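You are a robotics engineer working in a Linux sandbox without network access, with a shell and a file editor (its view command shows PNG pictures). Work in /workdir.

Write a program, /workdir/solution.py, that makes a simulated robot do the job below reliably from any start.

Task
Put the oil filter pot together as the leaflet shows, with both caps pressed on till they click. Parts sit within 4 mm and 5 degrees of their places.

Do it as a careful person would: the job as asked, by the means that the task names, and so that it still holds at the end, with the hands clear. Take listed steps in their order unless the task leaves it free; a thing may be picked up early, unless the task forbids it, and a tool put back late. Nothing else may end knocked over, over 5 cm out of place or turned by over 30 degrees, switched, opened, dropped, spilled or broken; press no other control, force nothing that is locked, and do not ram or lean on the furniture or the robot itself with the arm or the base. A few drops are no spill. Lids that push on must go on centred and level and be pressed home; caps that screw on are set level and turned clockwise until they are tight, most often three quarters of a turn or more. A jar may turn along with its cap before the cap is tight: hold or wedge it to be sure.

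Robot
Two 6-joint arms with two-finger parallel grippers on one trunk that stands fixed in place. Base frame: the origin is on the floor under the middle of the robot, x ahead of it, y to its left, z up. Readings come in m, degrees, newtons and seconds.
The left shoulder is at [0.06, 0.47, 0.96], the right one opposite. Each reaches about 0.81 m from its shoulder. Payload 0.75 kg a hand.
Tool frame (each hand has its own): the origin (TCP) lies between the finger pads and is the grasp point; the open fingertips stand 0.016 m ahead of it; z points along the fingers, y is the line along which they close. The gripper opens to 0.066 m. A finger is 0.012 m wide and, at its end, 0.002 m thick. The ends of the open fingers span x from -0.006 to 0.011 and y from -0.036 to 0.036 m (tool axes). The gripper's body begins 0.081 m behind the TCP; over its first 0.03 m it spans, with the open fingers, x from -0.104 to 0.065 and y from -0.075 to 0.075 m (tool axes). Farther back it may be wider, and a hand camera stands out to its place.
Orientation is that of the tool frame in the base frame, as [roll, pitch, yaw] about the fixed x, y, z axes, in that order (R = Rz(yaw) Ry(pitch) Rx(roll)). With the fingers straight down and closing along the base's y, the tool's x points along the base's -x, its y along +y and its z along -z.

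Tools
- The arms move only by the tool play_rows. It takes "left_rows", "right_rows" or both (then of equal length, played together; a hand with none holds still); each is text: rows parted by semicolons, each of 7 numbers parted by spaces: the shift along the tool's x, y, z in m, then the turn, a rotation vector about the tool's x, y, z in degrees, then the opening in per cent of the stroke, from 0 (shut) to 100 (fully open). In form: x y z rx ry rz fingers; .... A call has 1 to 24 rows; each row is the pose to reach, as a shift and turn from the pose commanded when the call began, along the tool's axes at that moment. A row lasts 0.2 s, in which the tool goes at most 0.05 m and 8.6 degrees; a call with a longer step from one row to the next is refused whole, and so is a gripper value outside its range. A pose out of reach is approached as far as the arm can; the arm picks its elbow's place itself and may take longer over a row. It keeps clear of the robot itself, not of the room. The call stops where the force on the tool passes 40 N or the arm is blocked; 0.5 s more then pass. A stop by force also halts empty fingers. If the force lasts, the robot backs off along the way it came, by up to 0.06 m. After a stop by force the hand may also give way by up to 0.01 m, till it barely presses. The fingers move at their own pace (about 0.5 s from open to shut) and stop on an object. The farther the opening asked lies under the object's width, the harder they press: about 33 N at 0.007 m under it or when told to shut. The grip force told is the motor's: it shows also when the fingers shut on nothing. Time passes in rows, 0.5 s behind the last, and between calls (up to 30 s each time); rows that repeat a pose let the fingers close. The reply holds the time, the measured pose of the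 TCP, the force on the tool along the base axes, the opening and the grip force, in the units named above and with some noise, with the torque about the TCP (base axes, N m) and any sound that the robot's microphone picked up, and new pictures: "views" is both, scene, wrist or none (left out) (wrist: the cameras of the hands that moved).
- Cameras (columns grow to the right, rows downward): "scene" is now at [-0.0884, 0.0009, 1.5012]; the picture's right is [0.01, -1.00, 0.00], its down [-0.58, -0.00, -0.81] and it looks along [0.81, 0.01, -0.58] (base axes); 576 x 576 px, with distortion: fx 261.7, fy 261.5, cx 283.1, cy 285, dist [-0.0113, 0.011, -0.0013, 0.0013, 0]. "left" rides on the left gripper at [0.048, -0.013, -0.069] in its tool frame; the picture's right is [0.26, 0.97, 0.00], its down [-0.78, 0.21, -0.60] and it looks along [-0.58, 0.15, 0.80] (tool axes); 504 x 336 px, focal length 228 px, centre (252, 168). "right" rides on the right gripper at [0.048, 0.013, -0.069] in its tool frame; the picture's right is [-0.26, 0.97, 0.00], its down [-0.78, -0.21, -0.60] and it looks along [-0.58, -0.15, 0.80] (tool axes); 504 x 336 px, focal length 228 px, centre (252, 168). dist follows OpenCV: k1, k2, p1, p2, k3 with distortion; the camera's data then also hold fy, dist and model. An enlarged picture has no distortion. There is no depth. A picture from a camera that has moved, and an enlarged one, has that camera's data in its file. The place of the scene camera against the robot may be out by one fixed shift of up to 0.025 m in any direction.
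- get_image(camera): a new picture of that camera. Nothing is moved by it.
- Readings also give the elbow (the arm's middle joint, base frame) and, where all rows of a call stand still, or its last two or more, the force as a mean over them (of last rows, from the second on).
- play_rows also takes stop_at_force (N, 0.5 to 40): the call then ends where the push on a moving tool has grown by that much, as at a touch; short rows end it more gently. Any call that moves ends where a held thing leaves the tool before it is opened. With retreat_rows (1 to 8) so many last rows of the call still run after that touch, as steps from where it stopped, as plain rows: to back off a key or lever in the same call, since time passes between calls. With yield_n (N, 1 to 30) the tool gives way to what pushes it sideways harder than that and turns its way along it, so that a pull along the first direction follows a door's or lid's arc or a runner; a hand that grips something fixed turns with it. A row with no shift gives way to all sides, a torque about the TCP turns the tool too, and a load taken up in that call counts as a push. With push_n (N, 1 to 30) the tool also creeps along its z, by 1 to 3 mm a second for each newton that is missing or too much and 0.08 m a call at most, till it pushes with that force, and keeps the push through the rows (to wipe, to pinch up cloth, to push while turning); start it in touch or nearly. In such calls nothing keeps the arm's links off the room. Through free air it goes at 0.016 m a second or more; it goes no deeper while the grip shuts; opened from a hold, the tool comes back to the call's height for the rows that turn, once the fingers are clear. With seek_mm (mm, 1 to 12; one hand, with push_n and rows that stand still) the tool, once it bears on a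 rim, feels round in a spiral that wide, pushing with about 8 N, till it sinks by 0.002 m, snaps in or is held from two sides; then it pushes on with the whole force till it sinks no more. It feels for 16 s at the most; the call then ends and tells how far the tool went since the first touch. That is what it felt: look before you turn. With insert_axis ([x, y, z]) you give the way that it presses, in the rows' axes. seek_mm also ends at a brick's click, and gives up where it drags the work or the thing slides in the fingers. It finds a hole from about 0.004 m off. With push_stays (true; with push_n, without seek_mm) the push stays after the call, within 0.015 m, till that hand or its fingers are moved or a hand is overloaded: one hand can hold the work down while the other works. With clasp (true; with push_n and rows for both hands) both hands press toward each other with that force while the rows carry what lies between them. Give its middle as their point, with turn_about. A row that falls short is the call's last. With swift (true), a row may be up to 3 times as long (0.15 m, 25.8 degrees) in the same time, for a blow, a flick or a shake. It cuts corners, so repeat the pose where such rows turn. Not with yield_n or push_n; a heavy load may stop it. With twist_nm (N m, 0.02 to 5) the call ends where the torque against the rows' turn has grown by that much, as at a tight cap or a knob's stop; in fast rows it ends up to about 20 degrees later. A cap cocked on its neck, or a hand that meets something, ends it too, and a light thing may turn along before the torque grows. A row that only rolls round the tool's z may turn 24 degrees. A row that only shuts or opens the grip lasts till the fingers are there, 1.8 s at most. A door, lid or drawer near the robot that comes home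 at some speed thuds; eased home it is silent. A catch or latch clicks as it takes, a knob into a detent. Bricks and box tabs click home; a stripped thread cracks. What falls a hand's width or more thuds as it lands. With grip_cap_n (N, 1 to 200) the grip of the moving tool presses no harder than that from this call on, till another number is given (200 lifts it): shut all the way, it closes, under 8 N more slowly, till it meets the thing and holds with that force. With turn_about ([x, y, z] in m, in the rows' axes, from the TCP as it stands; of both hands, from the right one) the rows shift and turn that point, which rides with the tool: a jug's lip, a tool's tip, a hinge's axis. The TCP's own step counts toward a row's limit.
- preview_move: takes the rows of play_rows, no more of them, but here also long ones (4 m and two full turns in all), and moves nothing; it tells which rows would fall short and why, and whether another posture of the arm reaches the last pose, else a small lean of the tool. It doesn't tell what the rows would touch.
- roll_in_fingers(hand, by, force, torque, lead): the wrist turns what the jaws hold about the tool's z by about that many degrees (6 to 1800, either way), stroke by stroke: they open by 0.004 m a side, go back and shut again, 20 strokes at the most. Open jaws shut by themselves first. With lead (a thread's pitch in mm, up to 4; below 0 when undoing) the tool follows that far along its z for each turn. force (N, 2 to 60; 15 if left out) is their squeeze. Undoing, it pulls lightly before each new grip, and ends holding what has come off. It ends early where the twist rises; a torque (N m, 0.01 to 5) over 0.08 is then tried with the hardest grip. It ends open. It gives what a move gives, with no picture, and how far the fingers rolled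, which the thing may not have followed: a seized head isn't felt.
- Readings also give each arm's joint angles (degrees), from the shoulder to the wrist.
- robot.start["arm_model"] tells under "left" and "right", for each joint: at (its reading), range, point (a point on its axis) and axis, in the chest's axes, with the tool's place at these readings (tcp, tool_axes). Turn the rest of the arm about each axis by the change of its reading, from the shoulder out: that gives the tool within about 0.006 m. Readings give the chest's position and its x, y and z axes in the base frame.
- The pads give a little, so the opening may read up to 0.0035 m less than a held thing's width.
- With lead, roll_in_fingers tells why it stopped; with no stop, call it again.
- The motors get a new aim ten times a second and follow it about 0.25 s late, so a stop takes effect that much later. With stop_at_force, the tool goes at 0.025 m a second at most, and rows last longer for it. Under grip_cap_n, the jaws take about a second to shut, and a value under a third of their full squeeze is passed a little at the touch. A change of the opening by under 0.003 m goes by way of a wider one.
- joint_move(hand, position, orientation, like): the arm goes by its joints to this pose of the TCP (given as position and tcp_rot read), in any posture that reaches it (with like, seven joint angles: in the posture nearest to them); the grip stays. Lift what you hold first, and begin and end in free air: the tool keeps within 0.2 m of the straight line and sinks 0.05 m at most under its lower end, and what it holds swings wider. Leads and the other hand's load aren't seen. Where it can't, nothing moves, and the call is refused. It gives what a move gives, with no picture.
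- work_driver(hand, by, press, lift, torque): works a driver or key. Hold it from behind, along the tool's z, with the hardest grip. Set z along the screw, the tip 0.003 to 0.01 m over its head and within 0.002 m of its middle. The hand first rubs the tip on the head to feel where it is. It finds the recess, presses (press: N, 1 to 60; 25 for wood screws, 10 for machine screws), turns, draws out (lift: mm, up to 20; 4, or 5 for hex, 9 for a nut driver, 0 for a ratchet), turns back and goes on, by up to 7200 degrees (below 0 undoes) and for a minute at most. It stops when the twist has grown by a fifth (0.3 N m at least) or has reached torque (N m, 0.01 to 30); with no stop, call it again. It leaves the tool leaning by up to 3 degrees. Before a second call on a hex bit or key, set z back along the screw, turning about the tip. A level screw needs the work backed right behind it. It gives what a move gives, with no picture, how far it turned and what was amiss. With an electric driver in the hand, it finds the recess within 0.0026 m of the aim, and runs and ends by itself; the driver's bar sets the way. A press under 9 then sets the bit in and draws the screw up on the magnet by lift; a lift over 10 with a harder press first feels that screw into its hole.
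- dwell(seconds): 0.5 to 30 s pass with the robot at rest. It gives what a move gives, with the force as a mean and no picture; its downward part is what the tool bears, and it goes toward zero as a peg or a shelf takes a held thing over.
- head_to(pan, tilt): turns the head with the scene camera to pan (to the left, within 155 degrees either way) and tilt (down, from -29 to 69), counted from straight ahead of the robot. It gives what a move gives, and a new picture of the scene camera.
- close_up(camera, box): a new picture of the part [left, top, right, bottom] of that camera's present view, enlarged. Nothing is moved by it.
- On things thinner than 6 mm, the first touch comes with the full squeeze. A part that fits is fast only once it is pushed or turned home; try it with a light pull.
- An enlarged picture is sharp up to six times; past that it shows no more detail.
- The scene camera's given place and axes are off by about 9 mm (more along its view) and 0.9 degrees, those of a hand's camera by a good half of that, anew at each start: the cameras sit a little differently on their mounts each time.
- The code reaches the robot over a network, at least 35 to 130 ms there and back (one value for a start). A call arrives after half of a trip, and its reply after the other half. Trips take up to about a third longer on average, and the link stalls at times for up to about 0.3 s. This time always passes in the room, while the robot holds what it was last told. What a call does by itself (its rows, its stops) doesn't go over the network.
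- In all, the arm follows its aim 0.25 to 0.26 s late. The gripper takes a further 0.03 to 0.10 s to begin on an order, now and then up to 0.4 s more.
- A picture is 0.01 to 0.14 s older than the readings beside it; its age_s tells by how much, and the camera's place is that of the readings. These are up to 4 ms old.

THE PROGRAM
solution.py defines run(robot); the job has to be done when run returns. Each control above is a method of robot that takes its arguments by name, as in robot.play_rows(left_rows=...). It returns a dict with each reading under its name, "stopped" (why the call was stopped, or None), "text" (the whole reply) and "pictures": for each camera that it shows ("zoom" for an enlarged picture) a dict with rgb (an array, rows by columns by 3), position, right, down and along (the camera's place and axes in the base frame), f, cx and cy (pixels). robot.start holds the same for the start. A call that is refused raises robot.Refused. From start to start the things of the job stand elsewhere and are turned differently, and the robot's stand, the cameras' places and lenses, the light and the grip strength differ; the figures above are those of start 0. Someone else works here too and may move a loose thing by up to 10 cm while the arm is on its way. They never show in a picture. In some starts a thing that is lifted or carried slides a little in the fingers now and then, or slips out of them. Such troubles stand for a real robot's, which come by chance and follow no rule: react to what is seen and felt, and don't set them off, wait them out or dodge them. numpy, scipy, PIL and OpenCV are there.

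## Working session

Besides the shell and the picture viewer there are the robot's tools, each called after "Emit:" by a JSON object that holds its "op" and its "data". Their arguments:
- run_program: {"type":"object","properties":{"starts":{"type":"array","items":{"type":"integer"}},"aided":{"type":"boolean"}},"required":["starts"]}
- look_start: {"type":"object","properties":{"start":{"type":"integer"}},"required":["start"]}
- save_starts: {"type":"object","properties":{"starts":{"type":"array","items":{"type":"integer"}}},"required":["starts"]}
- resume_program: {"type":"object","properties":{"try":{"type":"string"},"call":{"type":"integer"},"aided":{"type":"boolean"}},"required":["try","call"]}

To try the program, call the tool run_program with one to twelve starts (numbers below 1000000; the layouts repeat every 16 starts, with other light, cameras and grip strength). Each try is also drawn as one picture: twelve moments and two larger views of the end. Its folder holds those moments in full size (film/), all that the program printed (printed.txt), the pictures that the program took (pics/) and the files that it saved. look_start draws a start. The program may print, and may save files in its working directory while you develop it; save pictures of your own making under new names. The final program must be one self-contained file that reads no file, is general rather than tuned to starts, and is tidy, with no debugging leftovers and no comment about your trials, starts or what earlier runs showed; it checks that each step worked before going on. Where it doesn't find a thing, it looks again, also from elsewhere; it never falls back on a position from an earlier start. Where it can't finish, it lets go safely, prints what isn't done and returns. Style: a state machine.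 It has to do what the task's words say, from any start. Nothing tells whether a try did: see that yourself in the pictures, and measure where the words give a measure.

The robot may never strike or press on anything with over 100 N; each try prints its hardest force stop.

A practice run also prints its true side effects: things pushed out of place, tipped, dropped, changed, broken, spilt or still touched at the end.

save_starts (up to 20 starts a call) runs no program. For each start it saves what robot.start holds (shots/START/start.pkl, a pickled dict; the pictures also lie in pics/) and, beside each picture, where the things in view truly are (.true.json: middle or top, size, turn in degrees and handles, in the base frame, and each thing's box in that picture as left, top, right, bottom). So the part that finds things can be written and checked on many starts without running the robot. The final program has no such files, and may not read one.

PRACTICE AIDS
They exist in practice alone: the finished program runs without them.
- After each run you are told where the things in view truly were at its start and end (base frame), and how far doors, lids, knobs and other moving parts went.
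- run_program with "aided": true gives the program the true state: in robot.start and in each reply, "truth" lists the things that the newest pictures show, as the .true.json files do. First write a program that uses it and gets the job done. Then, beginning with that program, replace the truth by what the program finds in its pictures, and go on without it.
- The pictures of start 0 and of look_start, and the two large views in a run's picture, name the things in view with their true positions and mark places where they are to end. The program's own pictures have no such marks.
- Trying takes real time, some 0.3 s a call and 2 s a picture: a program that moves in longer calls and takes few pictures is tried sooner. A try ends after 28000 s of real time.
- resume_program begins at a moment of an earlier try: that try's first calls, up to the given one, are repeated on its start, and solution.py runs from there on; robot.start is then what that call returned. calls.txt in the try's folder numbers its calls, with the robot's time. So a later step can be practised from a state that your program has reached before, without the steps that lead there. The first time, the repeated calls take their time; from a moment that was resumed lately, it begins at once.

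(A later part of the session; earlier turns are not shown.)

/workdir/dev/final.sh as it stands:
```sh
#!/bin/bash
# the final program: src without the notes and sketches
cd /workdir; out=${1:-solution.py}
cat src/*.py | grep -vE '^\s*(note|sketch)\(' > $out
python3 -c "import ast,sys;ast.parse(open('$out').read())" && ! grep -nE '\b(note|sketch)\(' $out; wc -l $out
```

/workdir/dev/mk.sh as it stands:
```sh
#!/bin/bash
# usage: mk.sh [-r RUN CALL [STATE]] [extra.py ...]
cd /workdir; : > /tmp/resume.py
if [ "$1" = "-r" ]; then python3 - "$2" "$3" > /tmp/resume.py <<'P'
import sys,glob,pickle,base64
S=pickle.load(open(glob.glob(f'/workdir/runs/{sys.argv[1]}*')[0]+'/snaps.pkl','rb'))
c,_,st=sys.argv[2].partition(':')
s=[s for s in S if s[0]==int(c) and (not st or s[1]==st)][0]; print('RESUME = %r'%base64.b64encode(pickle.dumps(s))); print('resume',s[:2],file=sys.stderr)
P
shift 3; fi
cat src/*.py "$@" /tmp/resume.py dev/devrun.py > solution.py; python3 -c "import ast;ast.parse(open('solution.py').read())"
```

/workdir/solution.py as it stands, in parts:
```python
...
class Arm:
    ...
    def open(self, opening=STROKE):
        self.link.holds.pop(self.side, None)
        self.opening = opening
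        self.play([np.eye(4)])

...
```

```bash
cd /workdir; cat src/80_job.py
```

```text
# ---------------------------------------------------------------- the job

# Tool poses as x, y, z, azimuth and lean: where each hand waits, and from where it first looks over the board.
PARKED = {'left': (0.34, 0.50, 1.30, -15, 65), 'right': (0.30, -0.36, 1.32, 20, 65)}
SURVEY = {'left': [(0.34, 0.30, 1.18, -90, 30), (0.48, 0.31, 1.15, -80, 10), (0.42, 0.42, 1.17, -90, 0),
                   (0.39, 0.37, 1.16, 50, -10), (0.47, 0.38, 1.19, 100, -20)],
          'right': [(0.28, -0.23, 1.18, 20, 15), (0.32, -0.23, 1.2, 0, 15), (0.32, -0.15, 1.14, 70, 0),
                    (0.41, -0.17, 1.14, 80, 15)]}
# How often a state may be entered for one part.
PATIENCE = 24


class State(Enum):
    CALIBRATE = auto()
    SURVEY = auto()
    CHOOSE = auto()
    SEARCH = auto()
    APPROACH = auto()
    GRASP = auto()
    SLIDE_POT = auto()
    SET_DOWN = auto()
    CARRY = auto()
    ALIGN = auto()
    INSERT = auto()
    CENTRE = auto()
    PRESS = auto()
    RELEASE = auto()
    INSPECT = auto()
    RECOVER = auto()
    GIVE_UP = auto()
    WITHDRAW = auto()
    DONE = auto()


def stance(x, y, z, azimuth, lean):
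    return frame((x, y, z), tool_rotation(azimuth, lean))


def rim_points(name, pose, rims=None):
    """Points just outside a part's rims."""
    return apply(pose, np.vstack([circle(*rim + 0.002, 12) for rim in SHAPES[name].rims[:rims]]))


class Job:
    """The state machine. Each state is a method of that name, which gives the next state.

    plan is the carry at hand, host the pose of its seat as the working hand sees it, and watching the hands that look on.
    depth is how far into its seat the part was let go, and refuted lists the places where a part was looked for in vain.
    """

    def __init__(self, robot):
        self.link = Link(robot)
        self.hands = [Hand(self.link, side) for side in ('left', 'right')]
        self.scene = Scene(self.hands)
        self.plan = self.host = self.depth = self.pot_goal = self.trouble = None
        self.watching, self.seat_sighting, self.refuted, self.counts = [], [], [], Counter()

    def step(self, state):
        try:
            if self.count(state) > PATIENCE:
                raise Trouble(f'the step {state.name} did not work in {PATIENCE} tries')
            return getattr(self, state.name.lower())()
        except Dropped:
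            return State.WITHDRAW if self.trouble else State.RECOVER
        except Trouble as trouble:
            print(f'Trouble: {trouble}.')
            self.trouble = trouble
            return {State.GIVE_UP: State.WITHDRAW, State.WITHDRAW: State.DONE}.get(state, State.GIVE_UP)

    def count(self, event):
        """Count an event, and tell how often it has happened since the last part was fitted."""
        self.counts[event] += 1
        return self.counts[event]

    # -- moving and looking

    def go(self, hand, goal):
        """Bring a hand to a pose by a free way, and check that it got there."""
        gap, load = (hand.gap, self.plan) if hand.holding else (hand.opening, None)
        for _ in range(3):
            corners, spare = route(self.scene, hand, [hand.pose, goal], gap, self.obstacles(hand), load)
            note('go', hand.side, corners and len(corners), round(spare * 1000) if corners else None)
            if spare < -0.04:
                break
            stopped = hand.swing(corners)
            if separation(hand.pose, goal)[0] < 0.02:
                return
            note('short', stopped, self.link.readings['text'][-300:])
            if stopped:
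                hand.slide(raised(hand.pose, 0.05))
        raise Trouble(f'the {hand.side} hand finds no free way')

    def obstacles(self, hand):
        scene, plan = self.scene, self.plan
        if self.link.holds:
            scene.put(plan.name, plan.part)
        return scene.others(plan.name if hand.holding else None) + scene.partner(hand).bodies

    def make_room(self, hand, goal, *beyond):
        """Park the other hand if it is near this one's way to a pose, or near the poses beyond."""
        scene, partner, load = self.scene, self.scene.partner(hand), self.plan if hand.holding else None
        if not partner.holding and separation(partner.pose, stance(*PARKED[partner.side]))[0] > 0.05:
            way = [raised(blend(hand.pose, goal, share), rise) for share in (0.1, 0.3, 0.5, 0.75) for rise in (0, 0.1)]
            way += [goal, *beyond]
            rooms = [clearance(scene, hand, way, STROKE, bodies, load) for bodies in (partner.bodies, [])]
            if (rooms[0] < np.minimum(rooms[1], 0.015)).any():
                self.go(partner, stance(*PARKED[partner.side]))

    def travel(self, hand, goal, *beyond):
        self.make_room(hand, goal, *beyond)
        self.go(hand, goal)

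    def face(self, hand, points, handy, taken=()):
        """Bring a free hand to where it sees these points well."""
        self.obstacles(hand)
        tool = viewpoint(self.scene, hand, points, np.ones(len(points)), handy, taken)[1]
        note('face', hand.side, tool is not None)
        hand.opening = STROKE
        if tool is not None and separation(tool, hand.pose)[0] > 0.002:
            self.travel(hand, tool)

    def look(self, hand, points=None):
        view = hand.look(points)
        view.bystanders = self.scene.partner(hand).bodies
        return view

    def look_closely(self, hand, name, pose):
        """The pose of a part that is expected at about this one, from an enlarged picture; None if it isn't there."""
        name, above = self.scene.token(name)
        shape, pose = SHAPES[name], pose @ above
        view = self.look(hand, np.vstack([apply(pose, circle(shape.radius + 0.018, z, 12)) for z in (0, shape.height)]))
        found = self.scene.pinpoint(view, name, pose)
        note('closely', hand.side, name, found is not None and ((pose_vector(found) - pose_vector(pose)) * [1e3, 1e3, 1e3, 1, 1]).round(1))
        sketch(view, name, Fit(pose if found is None else found), [])
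        return None if found is None else found @ inverse(above)

    def check_spout(self, hand, view):
        """See how the pot is turned, from this view and from one that shows what it hides."""
        scene = self.scene
        around = apply(scene.poses['pot'], circle(SPOUT_OUT * MM, 0.09, 36))
        hidden = around[~unhidden(view, around, scene.before(view))]
        self.face(hand, np.vstack([around, hidden, hidden]), raised(hand.pose, 0.03))
        scene.find_spout([view, self.look(hand)], 0.05)

    # -- the part and its seat

    @property
    def seat(self):
        return SEATS[self.plan.name]

    def on_axis(self, height):
        """The point on the seat's axis at a height in mm above the pot's foot."""
        return apply(self.host, UP * (height - home_height(self.seat.host)) * MM)

    def height_of(self, part):
        return apply(inverse(self.host), part[:3, 3])[2] / MM + home_height(self.seat.host)

    def offset_of(self, part):
        """The shift that brings a part's foot onto the seat's axis."""
        return self.on_axis(self.height_of(part)) - part[:3, 3]

    def misfit_of(self, part):
        """How far a part is off the seat's axis, in mm and in degrees."""
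        return np.linalg.norm(self.offset_of(part)) / MM, angle_between(part[:3, 2], self.host[:3, 2])

    def is_home(self, part):
        """Whether a part that is seen at this pose sits in its place. One that hangs on an edge stands higher there."""
        (off, tilt), ledge = self.misfit_of(part), min(self.seat.entry - self.seat.home, 14)
        return off < 8 and -7 < self.height_of(part) - self.seat.home < 0.75 * ledge \
            and np.radians(tilt) * SHAPES[self.plan.name].radius < 0.35 * ledge * MM

    def rise_from(self, part):
        """How far a part must rise to be well over its seat; nothing if it is down at the board."""
        above = part[2, 3] - BOARD_Z
        return max((self.seat.entry + HEADROOM) * MM - above, 0.025) if above > 0.03 else 0

    def over_seat(self, height):
        """The tool's pose that holds the part level on its seat's axis at this height."""
        part = self.plan.part
        return self.plan.tool_for(frame(self.on_axis(height), turn_onto(part[:3, 2], self.host[:3, 2]) @ part[:3, :3]))

    def measure(self, part, error):
        """See where a part and its seat are. Gives the part's pose, or None, and whether the seat was seen.

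        A hand that only looks on stands still, so what it saw of the seat holds when the part comes to hide that.
        """
        plan, scene = self.plan, self.scene
        names, expected, sightings = (plan.name, self.seat.host), [part, self.host], []
        for hand in self.watching:
            foreign, poses = hand is not plan.hand, [part, self.host]
            view = self.look(hand, np.vstack([rim_points(*pair) for pair in zip(names, poses)]))
            for index, name in enumerate(names):
                others = scene.before(view, *names, 'pot') + [(SHAPES[names[1 - index]], poses[1 - index])]
                others += [(BODIES['pot'], scene.poses['pot'])] * ('pot' not in names)
                fit = refine(view, BODIES[name], poses[index], error + 0.005 * foreign, (5, 1.5)[index], others)
                if index == 0 and fit.support < 0.6 and plan.hand.holding:
                    fit = self.swivelled(view, fit, others) or fit
                note('  ', hand.side, name, 'sup %.2f %.2f seen %.2f' % (fit.support, fit.least, fit.seen), ((pose_vector(fit.pose) - pose_vector(expected[index])) * [1e3, 1e3, 1e3, 1, 1]).round(1))
                sketch(view, name, fit, others)
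                if not fit.credible:
                    continue
                sighting = index, SHAPES[name].radius, view.eye, fit, foreign
                if foreign and index:
                    if fit.score > 0.35 or not self.seat_sighting:
                        self.seat_sighting = [sighting]
                    continue
                sightings.append(sighting)
                if foreign:
                    poses = [fit.pose, shifted(self.host, (fit.pose - part)[:3, 3])]
                elif not index:
                    part = poses[0] = fit.pose
        sightings += self.seat_sighting
        seen = [index for index, *_ in sightings]
        part, self.host = combine(expected, [[0.01] * 3 + [10, 10], [error] * 3 + [0.7, 0.7]], sightings)
        note('measured', seen, (self.offset_of(part) * 1000).round(1), round(self.height_of(part), 1), round(self.misfit_of(part)[1], 1))
        return part if 0 in seen else None, 1 in seen

    def shows_in_hand(self):
        """Whether the fingers hold the part as was planned. One that has been moved may be caught elsewhere.

        A part that is found in the same place again and again only shows badly.
        """
        plan = self.plan
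        view = self.look(plan.hand, rim_points(plan.name, plan.part))
        fit = refine(view, BODIES[plan.name], plan.part, 0.007, 4, self.scene.before(view, plan.name))
        note('GRIP', plan.name, 'sup %.2f %.2f seen %.2f' % (fit.support, fit.least, fit.seen), ((pose_vector(fit.pose) - pose_vector(plan.part)) * [1e3, 1e3, 1e3, 1, 1]).round(1))
        sketch(view, plan.name, fit, [])
        return (fit.support > 0.45 and separation(fit.pose, plan.part)[0] < 0.013) or self.count('doubted') > 2

    def swivelled(self, view, weak, others):
        """A fit of the held part turned between the fingers, if there is one that is clearly better than a weak one."""
        better = []
        for pose in self.plan.swivels():
            fit = refine(view, BODIES[self.plan.name], pose, 0.012, 6, others)
            if fit.credible and separation(fit.pose, pose)[0] < 0.012 \
                    and fit.least > max(weak.least + 0.1, 0.4) and fit.support > weak.support + 0.12:
                better.append(fit)
        return max(better, key=lambda fit: fit.support, default=None)

    def call_observer(self):
        """Bring the other hand to where it sees the part and its seat."""
        plan, observer = self.plan, self.scene.partner(self.plan.hand)
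        worker = hand_shape(round(HANDLING[plan.name].opening))
        taken = [(worker, plan.tool_for(plan.goal)), (worker, raised(plan.hand.pose, 0.02)),
                 (SHAPES[plan.name], frame(self.on_axis(self.seat.entry + HEADROOM)))]
        self.face(observer, np.vstack([rim_points(plan.name, plan.part, 2), rim_points(self.seat.host, self.host, 2),
                                       rim_points(self.seat.host, self.host, 1)]), observer.pose, taken)
        self.watching, self.seat_sighting = [plan.hand, observer], []

    def close_in(self, within):
        """Nudge the held part to within some mm of its seat's axis."""
        plan = self.plan
        for _ in range(6):
            if self.misfit_of(plan.part)[0] < within:
                break
            plan.hand.nudge(plan.part[:3, 3], 0.8 * self.offset_of(plan.part))
            note('nudged', (self.offset_of(plan.part) * 1000).round(1), round(self.height_of(plan.part), 1))

    def eccentricity(self):
        """The shift that brings a large part in its seat onto the pot's own axis, as the hand that looks on sees it."""
        name, scene, pot = self.plan.name, self.scene, frame(self.on_axis(0), self.host[:3, :3])
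        centred = seat_pose(pot, name, max(self.height_of(self.plan.part), self.seat.home))
        view = self.look(self.watching[-1], np.vstack([rim_points(name, centred), rim_points('pot', pot)]))
        others = scene.before(view, 'pot', name, *scene.fitted)
        fits = [refine(view, SHAPES[name], centred, 0.009, 2, others),
                refine(view, POT_WALL, pot, 0.009, 1.5, others + [(SHAPES[name], centred)])]
        sightings = [(index, SHAPES[name].radius, view.eye, fit, True) for index, fit in enumerate(fits) if fit.credible]
        part, _ = combine([centred, pot], [[2 * MM, 2 * MM, 1.2 * MM, 0.7, 0.7], [0.1 * MM] * 3 + [0.1] * 2], sightings)
        note('ECC', name, ((centred - part)[:3, 3] * 1000).round(1), round(self.height_of(self.plan.part), 1), [(round(f.support, 2), round(f.least, 2), round(f.seen, 2)) for f in fits], unit(view.eye - centred[:3, 3]).round(2))
        sketch(view, name, fits[0], others)
        sketch(view, 'pot', fits[1], others)
        return (centred - part)[:3, 3] * [1, 1, 0]

    def lose(self, name):
        self.scene.lost.add(name)
        return State.CHOOSE

    # -- the states

    def calibrate(self):
        """Find how each camera sits on its hand."""
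        for hand in self.hands:
            for swerve in (0, -25, 25):
                x, y, z, azimuth, lean = PARKED[hand.side]
                hand.swing([hand.joints_for(stance(x, y, z, azimuth + swerve, lean - abs(swerve)))])
                if hand.find_fingers(hand.look(), False) and hand.find_fingers(hand.close_up([102, 30, 402, 230]), True):
                    break
            else:
                raise Trouble(f"the {hand.side} camera doesn't show the fingers")
        return State.SURVEY
< truncated lines 293-350 >
... * 2
        for _ in range(6 if self.link.holds else 20):
            apart = np.linalg.norm(spots[:, None] - spots, axis=2)
            near = apart[((apart < 0.1) @ chances).argmax()] < 0.16
            choices = [(*viewpoint(scene, hand, spots[near], chances[near], hand.pose, used=eyes), hand)
                       for hand in self.hands if not hand.holding]
            _, tool, seen, hand = max(choices, key=lambda choice: choice[0])
            chances[near] *= 0.7
            if tool is None:
                continue
            chances[np.flatnonzero(near)[seen]] *= 0.2
            note('search', name, hand.side, round(_, 2), seen.mean().round(2), np.average(spots[near], 0).round(2))
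            hand.opening = STROKE
            if separation(tool, hand.pose)[0] > 0.002:
                self.travel(hand, tool)
            view = self.look(hand)
            eyes.append(view.eye)
            fits = [fit for fit in scene.recognise(view, shown, doubt=0.1, landings=landings)
                    if sum(level_distance(fit.pose, pose) < 0.012 for pose in doubted) < 2]
            for fit in fits[:2]:
                doubted.append(fit.pose)
                found = self.look_closely(hand, name, fit.pose @ inverse(above))
                if found is not None:
                    scene.put(name, found)
                    if name == 'pot':
                        self.check_spout(hand, view)
                    return State.CHOOSE
        if self.refuted:
            self.refuted.clear()
            return State.SEARCH
        if not self.link.holds:
            raise Trouble(f"the {name} isn't to be found")
        self.plan = plan_set_aside(scene, self.plan)
        return State.SET_DOWN

    def approach(self):
        """Bring the open hand over the part, and check that the part lies as was thought."""
        plan, scene = self.plan, self.scene
        hand, name = plan.hand, plan.name
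        hand.opening = STROKE
        self.travel(hand, backed_off(plan.tool_for(plan.start), name), plan.tool_for(plan.start))
        found = self.look_closely(hand, name, plan.start)
        if found is None:
            scene.lost.add(name)
            self.face(hand, rim_points(name, plan.start, 1), raised(hand.pose, 0.08))
            found = self.look_closely(hand, name, plan.start)
        if found is None:
            self.refuted.append((name, plan.start))
            return State.SEARCH
        scene.put(name, found)
        distance, angle = separation(found, plan.start)
        if distance > 0.008 or angle > 6:
            return State.CHOOSE
        plan.start, pick = found, plan.tool_for(found)
        if separation(hand.pose, backed_off(pick, name))[0] > 0.02:
            self.travel(hand, backed_off(pick, name), pick)
        return State.GRASP

    def grasp(self):
        """Go down round the part, grip it, check the grip, and lift it."""
        plan = self.plan
        hand, name, pick = plan.hand, plan.name, plan.tool_for(plan.start)
        handling = HANDLING['handle' if name == 'pot' and self.scene.fitted else name]
        hand.opening = handling.opening * MM
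        hand.settle(backed_off(pick, name, 0.8), 2 * MM, 3)
        hand.slide(backed_off(pick, name, 0.5))
        stopped = hand.slide(raised(pick, 0.003), 0.025, stop_at_force=12)
        if not stopped or separation(hand.pose, pick)[0] < 0.008:
            hand.settle(pick, 1.2 * MM, 3)
            hand.grip(handling.width * MM)
        note('down', bool(stopped), ((hand.pose - pick)[:3, 3] * 1000).round(1), hand.gap, hand.holding)
        centred = plan.in_hand[1, 3]
        plan.in_hand = inverse(hand.pose) @ plan.start
        plan.in_hand[1, 3] = centred
        if not (hand.holding and (name == 'pot' or self.shows_in_hand())):
            hand.open(handling.opening * MM)
            hand.slide(backed_off(pick, name))
            self.refuted += [(name, plan.start)] * (self.count('missed') % 3 == 0)
            return self.lose(name)
        if name == 'pot':
            return State.SLIDE_POT
        rise = self.rise_from(plan.start)
        low, high = raised(hand.pose, 8 * MM), raised(hand.pose, rise or 0.025)
        rooms = clearance(self.scene, hand, [low, high], hand.gap, self.scene.sure_others(name), plan)
        note('lift', (rooms * 1000).round())
        hand.slide(low if not rise and rooms[1] < min(rooms[0], 0.003) else high)
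        return State.CARRY if plan.final else State.SET_DOWN

    def slide_pot(self):
        """Slide the pot along the board and then see where it stands. By its rim, the hand takes some of its weight."""
        plan = self.plan
        hand, goal, lift = plan.hand, plan.tool_for(plan.goal), 0 if self.scene.fitted else 0.012
        self.make_room(hand, goal)
        stopped = hand.slide(raised(goal, lift), 0.05)
        note('slid', stopped, ((hand.pose - goal)[:3, 3] * 1000).round(1), hand.gap)
        hand.slide(shifted(hand.pose, (goal - hand.pose)[:3, 3] * [not stopped, not stopped, 1] - UP * lift * 2 / 3), 0.03)
        note('slid', ((hand.pose - goal)[:3, 3] * 1000).round(1), hand.gap)
        self.scene.put('pot', shifted(plan.goal, (plan.part - plan.goal)[:3, 3] * [1, 1, 0]))
        hand.open(HANDLING['pot'].opening * MM)
        hand.slide(backed_off(hand.pose, 'pot'))
        return self.lose('pot')

    def set_down(self):
        """Put the part down on the board."""
        plan = self.plan
        hand, down = plan.hand, plan.tool_for(plan.goal)
        self.travel(hand, raised(down, 0.025), down)
        hand.slide(raised(down, 0.012))
        hand.slide(raised(down, -0.004), 0.025, stop_at_force=7)
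        note('set down', bool(self.link.readings['stopped']), ((hand.pose - down)[:3, 3] * 1000).round(1), hand.gap)
        self.scene.put(plan.name, shifted(plan.goal, (plan.part - plan.goal)[:3, 3] * [1, 1, 0]))
        hand.open(HANDLING[plan.name].opening * MM)
        hand.slide(backed_off(hand.pose, plan.name))
        return State.CHOOSE

    def carry(self):
        """Bring the part over its seat. The other hand looks on where the part hides its seat or has little play."""
        plan, pot = self.plan, self.scene.poses['pot']
        self.host = seat_pose(pot, plan.name, home_height(self.seat.host))
        self.watching, self.seat_sighting, self.link.sounds = [plan.hand], [], []
        self.travel(plan.hand, waiting_pose(self.scene, plan), plan.tool_for(plan.goal))
        if plan.name in LARGE or self.seat.play < 3:
            self.call_observer()
        return State.ALIGN

    def align(self):
        """Measure how the part lies in the hand and over its seat, and correct till it is level and centred just above."""
        plan, seat, hand = self.plan, self.seat, self.plan.hand
        for turn_ in range(6):
            part, host_seen = self.measure(plan.part, 0.004 if turn_ else 0.009)
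            if part is None or not (host_seen or turn_):
                return self.unseen(part)
            slid = separation(part, plan.part)
            plan.in_hand = inverse(hand.pose) @ part
            if slid[0] > 0.008 or slid[1] > 8:
                return State.CHOOSE
            (off, tilt), above = self.misfit_of(part), self.height_of(part) - seat.entry
            if above < 11 and off < seat.play * (0.4 + 0.1 * turn_) and tilt < 2.5 + turn_ / 2:
                return State.INSERT
            if above > 10 or off > 5 or tilt > 2.5:
                for height in (13, 6):
                    hand.slide(self.over_seat(seat.entry + height))
            self.close_in(0.3 * seat.play)
        hand.slide(self.over_seat(seat.entry + HEADROOM))
        return State.ALIGN

    def unseen(self, part):
        """What to do when the held part, or else its seat, didn't show."""
        plan = self.plan
        if len(self.watching) == 1:
            self.call_observer()
            return State.ALIGN
        if part is not None:
            return self.lose('pot')
        self.plan = plan_relay(self.scene, self.scene, plan.name, [plan.hold]) or plan_set_aside(self.scene, plan)
        return State.SET_DOWN

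    def insert(self):
        """Lower the part onto its seat, and feel that it goes on.

        The joints' friction can set off a stop on force, so a stop only counts where the part sinks no further.
        """
        plan, seat, hand = self.plan, self.seat, self.plan.hand
        depth = self.height_of(plan.goal) if seat.release else seat.home + (-3 if plan.name in CAPS else 1)
        for force in (7, 7, 9, 11, 13):
            before, way = self.height_of(plan.part), self.on_axis(depth) - plan.part[:3, 3]
            entered = before < seat.entry - 8
            hand.slide(shifted(hand.pose, way * UP if entered else way), 0.02, stop_at_force=force if entered else 7)
            note('inserted', bool(self.link.readings['stopped']), round(self.height_of(plan.part), 1), round(depth, 1), self.link.readings[hand.side + '_ft_force'], (self.offset_of(plan.part) * 1000).round(1), self.link.clicked)
            if not max(depth, seat.home) + 3.5 < self.height_of(plan.part) < max(before - 1.5, seat.entry - 12):
                break
        if self.height_of(plan.part) > max(depth + 4, 0 if plan.name in LARGE else seat.entry - 3.5):
            hand.slide(raised(hand.pose, (seat.entry + 12 - self.height_of(plan.part)) * MM))
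            return State.ALIGN if self.count('blocked') % 2 else State.CARRY
        if plan.name in CAPS:
            return State.PRESS
        return State.CENTRE if plan.name in ('strainer', 'lid') else State.RELEASE

    def centre(self):
        """The play of the large parts adds up, so shift each onto the pot's own axis before it is let go."""
        plan, observer = self.plan, self.watching[-1]
        foot = self.on_axis(0) + circle(POT_WALL.radius + 0.003, 0.003, 48)
        self.face(observer, np.vstack([foot, rim_points(plan.name, plan.part, 2)]), observer.pose,
                  [(hand_shape(round(HANDLING[plan.name].opening)), raised(plan.hand.pose, 0.03))])
        self.seat_sighting = []
        for _ in range(3):
            shift = self.eccentricity()
            if np.linalg.norm(shift) < 1.5 * MM:
                break
            down = UP * (self.seat.home + 1 - self.height_of(plan.part)) * MM
            plan.hand.settle(shifted(plan.hand.pose, 0.8 * shift + down), 0.8 * MM, 2)
        return State.RELEASE

    def press(self):
        """Press a cap, harder and harder, till it clicks."""
        plan, seat, hand = self.plan, self.seat, self.plan.hand
        for force in (9, 12, 15, 18, 22):
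            if self.link.clicked or self.height_of(plan.part) < seat.home - 4:
                break
            hand.push(-UP, force, 1.6)
            note('push', force, round(self.height_of(plan.part), 1), self.link.readings[hand.side + '_ft_force'], (self.offset_of(plan.part) * 1000).round(1), self.link.clicked)
        hand.push(-UP, 2, 1.6)
        note('eased', round(self.height_of(plan.part), 1), self.link.readings[hand.side + '_ft_force'], self.link.clicked)
        if self.link.clicked:
            return State.RELEASE
        hand.slide(raised(hand.pose, (seat.entry + HEADROOM - self.height_of(plan.part)) * MM))
        return State.ALIGN

    def release(self):
        """Let go, and rise clear of the part."""
        plan, hand = self.plan, self.plan.hand
        self.depth = self.seat.entry - self.height_of(plan.part)
        hand.open(HANDLING[plan.name].opening * MM)
        hand.slide(raised(hand.pose, max(self.depth + HEADROOM + 10, 0) * MM))
        return State.INSPECT

    def inspect(self):
        """Check that the part sits in its place. One that lies amiss in two views is picked up again.

        A cap must have clicked. A ring that wasn't led onto the post, or whose outline doesn't show, must show its colour.
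        """
        plan, seat, scene = self.plan, self.seat, self.scene
        home = frame(self.on_axis(seat.home), self.host[:3, :3])
        scene.put(plan.name, home)
        plan.hand.open()
        part, _ = self.measure(home, 0.005)
        if part is None or not self.is_home(part):
            self.watching, self.seat_sighting = [plan.hand], []
            self.face(plan.hand, rim_points(plan.name, home, 1), raised(plan.hand.pose, 0.05))
            again, _ = self.measure(home, 0.009)
            part = part if again is None and plan.name in LARGE else again
        if part is not None:
            scene.put(plan.name, part)
        sits = plan.name in SMALL if part is None else self.is_home(part)
        if plan.name in CAPS:
            sits = sits and self.link.clicked
        elif plan.name in RINGS and (part is None or self.depth < 3):
            sits = sits and scene.looks_like(self.look(plan.hand), plan.name, home)
        note('SITS', plan.name, sits, self.link.clicked)
        if not sits:
            scene.fallen = plan.name
            return self.lose(plan.name) if part is None else State.CHOOSE
        if seat.host != 'spout':
            scene.put('pot', shifted(scene.poses['pot'], (self.on_axis(0) - scene.place('pot')) * [1, 1, 0]))
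        scene.fit(plan.name)
        self.counts.clear()
        return State.CHOOSE

    def recover(self):
        """After a part has slipped out: see whether a ring fell onto the post, else look below where the part was lost."""
        plan, scene = self.plan, self.scene
        hand, part, scene.fallen = plan.hand, plan.part, plan.name
        note('DROPPED', plan.name, (part[:3, 3] * 1000).round(), self.link.readings['stopped'], self.link.sounds[-3:])
        if plan.name in RINGS and plan.final and level_distance(part, plan.goal) < 0.015:
            return State.RELEASE
        hand.open(HANDLING[plan.name].opening * MM)
        hand.slide(raised(hand.pose, self.rise_from(part) or 0.03))
        below = scene.relief(plan.name, apply(part, SHAPES[plan.name].skin))[:, 2].max()
        scene.put(plan.name, frame((*part[:2, 3], max(min(part[2, 3], below), BOARD_Z))))
        return self.lose(plan.name)

    def give_up(self):
        """Put down what a hand still holds."""
        if self.link.holds and self.plan.name == 'pot':
            self.plan.hand.open(HANDLING['pot'].opening * MM)
        elif self.link.holds:
            self.plan = plan_set_aside(self.scene, self.plan)
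            self.set_down()
        return State.WITHDRAW

    def withdraw(self):
        """Take the hands clear, and tell what isn't done."""
        if self.scene.pending:
            print('Not done:', ', '.join(self.scene.pending) + ' not in place.')
        else:
            print('Done: all parts are in place, and both caps have clicked.')
        for hand in self.hands if self.scene.board is not None else ():
            if not hand.holding:
                self.go(hand, stance(*PARKED[hand.side]))
        return State.DONE


def run(robot):
    job, state = Job(robot), State.CALIBRATE
    while state is not State.DONE:
        state = job.step(state)
```

```bash
cd /workdir; sed -n 290,352p src/80_job.py; cat src/25_leaflet.py
```

```text
            else:
                raise Trouble(f"the {hand.side} camera doesn't show the fingers")
        return State.SURVEY

    def survey(self):
        """Look over the board, calibrate the arms, and find the parts."""
        scene, views = self.scene, self.scene.surveyed
        for shift in ((0, 0, 0), (0.03, -0.05, 0.01), (-0.03, 0.05, 0.03)):
            for hand in self.hands:
                for spot in SURVEY[hand.side]:
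                    hand.swing([lifted(hand, shifted(stance(*spot), shift), 0)])
                    views.append(hand.look())
            scene.find_large(views)
            if all(name in scene.poses for name in LARGE):
                break
        if 'pot' not in scene.poses:
            raise Trouble("the pot isn't to be seen")
        scene.find_spout(views)
        scene.find_board(views)
        scene.learn_colours(views)
        for name in SMALL:
            scene.find_small(views, name)
        scene.lost.update(name for name in SEATS if name not in scene.poses)
        note({name: (pose[:3, 3] * 1000).round().tolist() for name, pose in scene.poses.items()}, scene.lost)
        return State.CHOOSE

    def choose(self):
        """Decide what to carry next, and where to. The pot is moved before it is filled, or when a part is boxed in."""
        scene = self.scene
        if scene.lost:
            return State.SEARCH
        if not scene.pending:
            return State.WITHDRAW
        name = scene.pending[0]
        if self.link.holds:
            plan = plan_held(scene, self.plan) or plan_set_aside(scene, self.plan)
        else:
            plan = plan_part(scene, name, 5 if self.counts[name] < 3 else AWKWARD, True)
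            if not (scene.fitted and plan and plan.cost < DESPERATE) and self.counts[State.SLIDE_POT] < 6:
                first, self.pot_goal = plan_ahead(scene, self.pot_goal)
                plan = first or plan
        if not plan:
            raise Trouble(f'there is no way to bring the {name} to its place')
        self.plan = plan
        self.count(plan.name)
        note('PLAN', plan.name, plan.hand.side, plan.final, round(plan.cost, 1), 'lean', round(180 - tilt_of(plan.in_hand)), (plan.goal[:3, 3] * 1000).round())
        if self.link.holds:
            return State.CARRY if plan.final else State.SET_DOWN
        return State.APPROACH

    def search(self):
        """Look for a lost part, first near where it was and then everywhere, till a close look confirms it."""
        scene = self.scene
        name = next(name for name in SHAPES if name in scene.lost)
        shown, above = scene.token(name)
        spots, landings = next(scene.resting_places(shown, 0.03))[1], []
        if name == scene.fallen != 'pot':
            spots, landings = scene.relief(name, work_area(0.03, [0])), list(scene.landing_places(name))
        spots = spots + UP * (SHAPES[shown].height + 0.004)
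        chances, eyes = scene.chances(name, spots), []
        doubted = [pose for other, pose in self.refuted if other == name] * 2
        for _ in range(6 if self.link.holds else 20):
            apart = np.linalg.norm(spots[:, None] - spots, axis=2)


# ---------------------------------------------------------------- the leaflet: what goes where, in which order

@dataclass(frozen=True)
class Seat:
    """The part that takes another, and how much play that one has on it. Heights are those of its foot above the pot's
    foot, in mm: when it is home, when it first could touch, and the highest from which it may slide home by itself."""
    host: str
    play: float
    home: float
    entry: float
    release: float = None
    out: float = 0


SEATS = {
    'bowl': Seat('pot', 8, 55.5, 124.5),
    'support disc': Seat('bowl', 3.5, 59.5, 107.8, 100),
    'felt ring': Seat('bowl', 3.5, 68.5, 107.8, 100),
    'cartridge': Seat('bowl', 3.5, 78.5, 107.8, 100),
    'clamp cap': Seat('bowl', 3.2, 97, 107.8),
    'strainer': Seat('bowl', 5, 114, 127.5),
    'lid': Seat('strainer', 1.8, 123.4, 130.5),
    'spout cap': Seat('spout', 2, 102, SPOUT_TOP, out=SPOUT_OUT),
}
LARGE = ('pot', 'bowl', 'strainer', 'lid')
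RINGS = ('support disc', 'felt ring', 'cartridge')
CAPS = ('clamp cap', 'spout cap')
SMALL = RINGS + CAPS
# How far above its entry a part is brought in, in mm.
HEADROOM = 20


def home_height(name):
    return SEATS[name].home if name in SEATS else 0


def seat_pose(pot, name, height=None):
    return pot @ frame(np.array([SEATS[name].out, 0, SEATS[name].home if height is None else height]) * MM)
```

```bash
cd /workdir; cat src/70_plans.py
```

```text
# ---------------------------------------------------------------- how each part is taken and carried

@dataclass(frozen=True)
class Handling:
    """In mm: the width that is gripped and the opening for it, the heights on the part that the fingertips may have,
    the top of the gripped face, how far back the hand waits, and how far from the part's axis it grips."""
    width: float
    opening: float
    tips: tuple
    top: float
    back_off: float = 45
    offsets: tuple = (0,)


HANDLING = {
    'pot': Handling(3.3, 30, (98,), 124.5, 60, (-63.9, 63.9)),
    'handle': Handling(13.2, 30, (89,), 107, 60),
    'bowl': Handling(12, 30, (28, 34), 46, 65),
    'support disc': Handling(54, 66, (1.2,), 9),
    'felt ring': Handling(54, 66, (1.2,), 10),
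    'cartridge': Handling(53.5, 66, (3,), 18),
    'clamp cap': Handling(34, 52, (3,), 14),
    'strainer': Handling(13.4, 34, (10, 15), 30, 55),
    'lid': Handling(29.4, 50, (36,), 51),
    'spout cap': Handling(23, 43, (4,), 18),
}
TURNS = np.array([frame(rotation=about_z(angle)) for angle in range(0, 360, 10)])
HANDLE_TURNS = frame((-0.1, 0, 0)) @ TURNS[::18]
# Ways of working are compared by their cost in lean, reach and room. These costs mark an awkward and a desperate one.
AWKWARD, DESPERATE = 9, 16


@dataclass
class Option:
    """A hand with the tool's pose on a part, what one end of a carry costs with these, and the part's pose there."""
    cost: float
    hand: Hand
    grip: np.ndarray
    pose: np.ndarray


@dataclass
class Plan:
    """A part to be carried: by which hand, with which pose in it, from and to which pose, and whether to its seat."""
    name: str
    hand: Hand
    in_hand: np.ndarray
    start: np.ndarray
    goal: np.ndarray
    final: bool
    cost: float

    @classmethod
    def of(cls, name, pick, goal, final, cost):
        return cls(name, pick.hand, inverse(pick.grip), pick.pose, goal, final, cost)

    @property
    def part(self):
        """The part's pose while it is held."""
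        return self.hand.pose @ self.in_hand

    @property
    def hold(self):
        return Option(0, self.hand, inverse(self.in_hand), self.part)

    def swivels(self):
        """Poses that the held part may have if it has turned between the fingers."""
        pinch = frame((PINCH_X, 0, TIP_Z / 2))
        return [self.hand.pose @ pinch @ frame(rotation=about_y(angle)) @ inverse(pinch) @ self.in_hand
                for angle in span(36, 12)]

    def tool_for(self, pose):
        return pose @ inverse(self.in_hand)


def cheapest(choices):
    return min((choice for choice in choices if choice and choice.cost < np.inf), key=lambda c: c.cost, default=None)


@lru_cache(maxsize=None)
def grips(name):
    """The tool's poses in a part's frame, each to be turned about its axis, with what their lean costs."""
    handling, found = HANDLING[name], []
    for lean, tip, offset in product(range(-30, 56, 5), handling.tips, handling.offsets):
        rotation, angle = tool_rotation(0, lean), np.radians(lean)
        lead = np.clip((handling.top - tip) / 2 * np.tan(angle), -5, 5)
        on_part = np.array([0, offset, tip + (5 - abs(lead)) * abs(np.sin(angle))]) * MM
        found.append((frame(on_part - rotation @ (PINCH_X + lead * MM, 0, TIP_Z), rotation),
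                      ((lean - 2) / 22) ** 2 + (tip - handling.tips[0]) / 4))
    return sorted(found, key=lambda option: option[1])


def backed_off(tools, name, share=1.0):
    return shifted(tools, unit(UP - tools[..., :3, 2]) * HANDLING[name].back_off * MM * share)


def strain(scene, hand, name, stages, bodies):
    """What each of some short ways of the tool costs in reach and in room; infinite where it can't be done.

    stages holds the tool poses of all the ways, first at their lower ends and last at their upper ones.
    """
    leeways = np.minimum(hand.leeway(stages[0]), hand.leeway(stages[-1]))
    costs = np.where(leeways > -1, np.interp(leeways, (-1, 2, 14), (12, 2.6, 0)), np.inf)
    for index, tools in enumerate(stages):
        able = costs < np.inf
        if able.any():
            rooms = clearance(scene, hand, tools[able], HANDLING[name].opening * MM, bodies)
            cramped = np.interp(rooms / MM, (0, 3, 10 + 4 * index), (9, 1.4 - 0.25 * index, 0))
            costs[able] += np.where(rooms > 0, cramped, np.inf)
    return costs


def pick_costs(scene, hand, name, tools):
    return strain(scene, hand, name, [backed_off(tools, name, share) for share in (0, 0.45, 1)], scene.others())


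def easiest_pick(scene, hand, name, grip):
    poses = scene.poses[name] @ TURNS
    costs = pick_costs(scene, hand, name, poses @ grip)
    return Option(costs.min(), hand, grip, poses[costs.argmin()])


def easiest_fit(scene, hand, name, grip):
    """The easiest way to bring a part to its seat with this grip. A ring is let go as low as the fingers have room."""
    seat, pot = SEATS[name], scene.poses['pot']
    earlier = list(SEATS)[:list(SEATS).index(name)]
    bodies = scene.others(*earlier, name) + [(SHAPES[other], seat_pose(pot, other)) for other in earlier if other in LARGE]
    height = seat.home
    if seat.release:
        heights = np.r_[np.arange(seat.home + 3, seat.release, 3), seat.release]
        skin = apply(grip, hand_shape(round(STROKE / MM)).skin)
        rooms = [SHAPES['bowl'].distance(skin + UP * (h - SEATS['bowl'].home) * MM).min() for h in heights]
        height = next((h for h, room in zip(heights, rooms) if room > 3.5 * MM), seat.release)
    poses = seat_pose(pot, name, height) @ TURNS
    stages = [raised(poses @ grip, share * (seat.entry + HEADROOM - height) * MM) for share in (0, 0.45, 1)]
    costs = strain(scene, hand, name, stages, bodies)
    return Option(costs.min() + (height - seat.home) / 25, hand, grip, poses[costs.argmin()])


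def options(easiest, scene, name):
    """The ways to pick a part, or to fit it, with their lean counted in; the easiest first."""
    found = []
    for (grip, leaning), hand in product(grips(name), scene.hands):
        found.append(easiest(scene, hand, name, grip))
        found[-1].cost += leaning
    return sorted((option for option in found if option.cost < np.inf), key=lambda option: option.cost)


def onward(scene, name, ways, share=1.0):
    """Which of these ways is the easiest when it also has to reach the part where it lies: the sum, the way, the pick."""
    best = np.inf, None, None
    for way in ways:
        if way.cost >= best[0]:
            break
        pick = easiest_pick(scene, way.hand, name, way.grip)
        if way.cost + share * pick.cost < best[0]:
            best = way.cost + share * pick.cost, way, pick
    return best


def pot_way(scene, pose):
    """The poses through which the pot slides to this one."""
    return [blend(scene.poses['pot'], pose, share) for share in np.linspace(0, 1, 7)]


def free_spots(name, scene, pot=None):
    """The places on the board where a part would stand free, also of the pot's way to a pose, and the room round each."""
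    radius = SHAPES[name].radius
    spots = apply(scene.board, lattice(span(BOARD_HALF[0] - 0.6 * radius - 0.02, 0.02), span(0.42, 0.02), [0]))
    bodies = scene.others(name) + [(SHAPES['pot'], pose) for pose in ([] if pot is None else pot_way(scene, pot))]
    skins = np.vstack([apply(pose, shape.skin) for shape, pose in bodies])
    rooms = np.linalg.norm(spots[:, None, :2] - skins[:, :2], axis=2).min(1) - radius
    return spots[rooms > 0.012], rooms[rooms > 0.012]


def plan_direct(scene, name):
    """The easiest way to bring a part to its seat in one go."""
    best = None
    for (grip, leaning), hand in product(grips(name), scene.hands):
        if best and leaning + 1.5 > best.cost:
            break
        fit = easiest_fit(scene, hand, name, grip)
        if fit.cost < np.inf:
            pick = easiest_pick(scene, hand, name, grip)
            best = cheapest([best, Plan.of(name, pick, fit.pose, True, pick.cost + fit.cost + leaning)])
    return best


def plan_relay(scene, later, name, picks):
    """The easiest way to put a part by, on a spot from which it can go to its seat once the scene is as it is later."""
    fits, best = options(easiest_fit, later, name) if picks else [], None
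    if not fits:
        return None
    spots, rooms = free_spots(name, scene, later.poses['pot'])
    reach = np.max([np.linalg.norm((spots - way.hand.shoulder)[:, :2], axis=1) for way in (picks[0], fits[0])], 0)
    distances = np.linalg.norm(spots - scene.place(name), axis=1)
    merits = np.minimum(rooms, 0.06) - 2 * np.maximum(reach - 0.52, 0) - 0.1 * distances
    for spot in (frame(spots[k]) for k in peaks(spots, merits, 8, 0.03)):
        if best and best.cost < picks[0].cost + fits[0].cost + 1.5:
            break
        second = onward(later.supposing(name, spot), name, fits)[0]
        if second + picks[0].cost < (best.cost if best else np.inf):
            first, pick, down = onward(scene.supposing(name, spot), name, picks, 0.5)
            best = cheapest([best, pick and Plan.of(name, pick, down.pose, False, first + second)])
    return best


def plan_part(scene, name, content=AWKWARD, thorough=False):
    """The easiest way to bring a part to its seat; unless that is easy enough, to a spot from which it goes better.

    If thorough, the room along the whole way counts, not only that at its ends.
    """
    direct = plan_direct(scene, name)
    if direct and thorough:
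        above = (SEATS[name].entry + HEADROOM) * MM - (direct.goal - scene.poses['pot'])[2, 3]
        ends = [raised(direct.tool_for(direct.start), 0.02), raised(direct.tool_for(direct.goal), above)]
        spare = route(scene, direct.hand, ends, HANDLING[name].width * MM, scene.others(name), direct)[1]
        direct.cost += np.interp(spare, (-0.04, -0.012), (12, 0))
    if direct and direct.cost < content:
        return direct
    relay = plan_relay(scene, scene, name, options(easiest_pick, scene, name))
    return relay if relay and (not direct or relay.cost + 2.5 < direct.cost) else direct


def plan_held(scene, plan):
    """Where the part that a hand holds can go with the grip that it has."""
    fit = easiest_fit(scene, plan.hand, plan.name, plan.hold.grip)
    if fit.cost < np.inf:
        return Plan.of(plan.name, plan.hold, fit.pose, True, fit.cost)
    return plan_relay(scene, scene, plan.name, [plan.hold])


def plan_set_aside(scene, plan):
    """The nearest free spot for the part that a hand holds; failing that, the one that it came from."""
    spots = free_spots(plan.name, scene)[0]
    for spot in spots[np.argsort(np.linalg.norm(spots - plan.start[:3, 3], axis=1))][:40]:
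        down = easiest_pick(scene.supposing(plan.name, frame(spot)), plan.hand, plan.name, plan.hold.grip)
        if down.cost < AWKWARD:
            return Plan.of(plan.name, plan.hold, down.pose, False, down.cost)
    return Plan.of(plan.name, plan.hold, plan.start, False, AWKWARD)


def waiting_pose(scene, plan):
    """The tool's pose with which a part comes over its seat. A large part is drawn in a little for the reach. The spout
    cap stands so far aside that the hand's own camera sees the spout, whose distance one camera alone can't tell."""
    hand, seat, down = plan.hand, SEATS[plan.name], plan.tool_for(plan.goal)
    rise = (seat.entry + HEADROOM) * MM - (plan.goal - scene.poses['pot'])[2, 3]
    asides = [unit((hand.shoulder - down[:3, 3]) * [1, 1, 0]) * 0.03 * (plan.name in LARGE)]
    if seat.host == 'spout':
        asides += [*circle(0.015, 0, 8), *circle(0.03, 0, 8)]
    tools = np.array([raised(shifted(down, aside), rise + extra) for aside in asides for extra in (0.012, 0.006, 0)])
    merits = 4 * np.minimum(hand.leeway(tools), 0) - 0.004 * np.arange(len(tools))
    if seat.host == 'spout':
        lens, tip = hand.lens(hand.gap), apply(seat_pose(scene.poses['pot'], plan.name, seat.entry), circle(0.011, 0, 12))
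        merits += [unhidden(lens, apply(inverse(tool), tip), [(SHAPES[plan.name], plan.in_hand)]).mean() for tool in tools]
        merits += 200 * np.minimum(clearance(scene, hand, tools, hand.gap, scene.others(plan.name), plan), 0.012)
    return tools[merits.argmax()]


# -- the pot is slid to where the arms can reach into it and get at every part

def at_its_turn(scene, name):
    """The scene as it will be when this part is next."""
    scene = scene.supposing('pot', scene.poses['pot'])
    for earlier in scene.pending[:scene.pending.index(name)]:
        scene.fit(earlier)
    return scene


def plan_pot(scene, pose):
    """The easiest way to slide the pot to another pose: by its rim while it is empty, else by its handle."""
    best, later = None, scene.supposing('pot', pose)
    held, turns = ('handle', HANDLE_TURNS) if scene.fitted else ('pot', TURNS)
    for (grip, leaning), hand in product(grips(held), scene.hands):
        if best and leaning > best.cost:
            break
        costs = sum(pick_costs(then, hand, 'pot', then.poses['pot'] @ turns @ grip) for then in (scene, later)) + leaning
        grip = turns[costs.argmin()] @ grip
        best = cheapest([best, Plan('pot', hand, inverse(grip), scene.poses['pot'], pose, False, costs.min())])
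    return best


def in_the_way(scene, pose):
    """The loose parts that the pot would come too near on its way to this pose, or that it would overhang there."""
    backs = np.array([inverse(on_way) for on_way in pot_way(scene, pose)])
    rooms = {name: SHAPES['pot'].distance(apply_each(backs @ scene.poses[name], SHAPES[name].skin)).min(1)
             for name in scene.pending}
    above = {name: SHAPES['pot'].distance(apply(backs[-1] @ raised(scene.poses[name], 0.05), SHAPES[name].skin)).min()
             for name in scene.pending}
    return [name for name, room in rooms.items() if room.min() < min(0.014, room[0] - 0.002) or above[name] < 0.008]


def pot_places(scene, boxed_in):
    """Poses for the pot on the board, in three lists with the most promising first: where one hand can fill it while
    the other looks on, where it gives room to pick a part that is now boxed in, and where one hand fills it alone."""
    pot = scene.poses['pot']
    hands = sorted(scene.hands, key=lambda hand: np.linalg.norm(hand.shoulder - scene.place('bowl')))
    along = apply(inverse(scene.board), pot[:3, 3])[1]
    spots = apply(scene.board, lattice(span(0.038, 0.038), along + span(0.25, 0.025), [0]))
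    ways = {name: options(easiest_pick, scene.supposing('pot', raised(pot, 1)), name)[:2] for name in boxed_in}

    def hides(pose, name):
        away = min((scene.place(name)[:2] - hand.shoulder[:2] for hand in hands), key=np.linalg.norm)
        stretch = max(np.linalg.norm(away) - 0.55, 0)
        return np.linalg.norm(scene.place(name)[:2] - 0.4 * stretch * unit(away) - pose[:2, 3]) < 0.11 + 0.25 * stretch

    central, clearings, remote = lists = [], [], []
    for pose in (frame(spot, about_z(bearing(pot[:, 0]) + yaw)) for spot in spots for yaw in span(50, 25)):
        filling, covering = (np.linalg.norm((pose[:3, 3] - hand.shoulder)[:2]) for hand in hands)
        (distance, angle), blocking = separation(pose, pot), in_the_way(scene, pose)
        then = scene.supposing('pot', pose)
        picks = [min([AWKWARD] + [easiest_pick(then, way.hand, name, way.grip).cost for way in ways[name]])
                 for name in boxed_in]
        effort = 4 * distance + angle / 60 + 1.5 * len(blocking) + sum(picks)
        bother = np.interp(filling, (0.54, 0.58, 0.62), (0, 1.4, 12)) + 12 * np.clip(covering - 0.63, 0, 0.08) \
            + sum(hides(pose, name) for name in scene.pending if name in SMALL)
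        if min(filling, covering) < 0.6:
            (central if max(filling, covering) < 0.85 and filling < 0.6 else remote).append((effort + bother, pose))
        if min(picks, default=AWKWARD) < AWKWARD:
            clearings.append((effort, pose))
    return [[pose for _, pose in sorted(places, key=lambda place: place[0])[:40]] for places in lists]


def rehearse(scene, pose, names, picks, limit=AWKWARD):
    """What fitting the parts would cost with the pot at a pose, and the relays that must come before it goes there.

    picks holds the ways to pick each part now, or is None if the pot stays. A part that can't be fitted is put first
    in names.
    """
    total, relays, blocking = 0, [], in_the_way(scene, pose) if picks else []
    for name in list(names):
        later = at_its_turn(scene.supposing('pot', pose), name)
        plan = None if name in blocking else plan_part(later, name)
        if picks and not (plan and plan.cost < AWKWARD):
            relay = plan_relay(scene, later, name, picks[name])
            plan = cheapest([plan, relay])
            if relay and plan is relay:
                scene, relays = scene.supposing(name, relay.goal), [*relays, relay]
        if not plan or plan.cost > (limit if plan.final else limit + 7):
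            names.insert(0, names.pop(names.index(name)))
            return np.inf, []
        total += plan.cost + 2 * (not plan.final)
    return total, relays


def plan_ahead(scene, intended):
    """What has to be moved next so that every part can be fitted, and where the pot is to stand in the end.

    A pose that was intended for it before is kept if it will do. Gives no plan if none is needed or none helps.
    """
    names, pot = scene.pending, scene.poses['pot']
    arrived = intended is not None and level_distance(pot, intended) < 0.02
    if rehearse(scene, pot, names, None, AWKWARD + 5 * arrived)[0] < np.inf:
        return None, intended
    picks = {name: options(easiest_pick, scene, name) for name in names}
    boxed_in = [name for name in names if not picks[name] or picks[name][0].cost > AWKWARD]
    central, clearings, remote = pot_places(scene, boxed_in)
    for places in ([intended] * (intended is not None and not arrived), central, clearings, remote):
        courses, passing = [], places is clearings
        for pose in places:
            cost, relays = rehearse(scene, pose, in_the_way(scene, pose) if passing else names, picks)
            move = plan_pot(scene, pose) if cost < np.inf else None
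            if move and (move.cost < AWKWARD or not passing):
                courses.append((cost + move.cost, [*relays, move][0], None if passing else pose))
            if len(courses) == (1 if passing else 3):
                break
        if courses:
            return min(courses, key=lambda course: course[0])[1:]
    return None, None
```

```bash
cd /workdir; export OMP_NUM_THREADS=1 OPENBLAS_NUM_THREADS=1; dev/mk.sh; python3 -c "import ast;ast.parse(open('solution.py').read())"; wc -l solution.py; dev/final.sh /tmp/final_test.py; python3 dev/lint.py /tmp/final_test.py; wc -l /tmp/final_test.py; df -h /workdir | tail -1
```

```text
2608 solution.py
2502 /tmp/final_test.py
unused arg distance points
2502 /tmp/final_test.py
/dev/vda        252G  4.6G   77G   6% /
```

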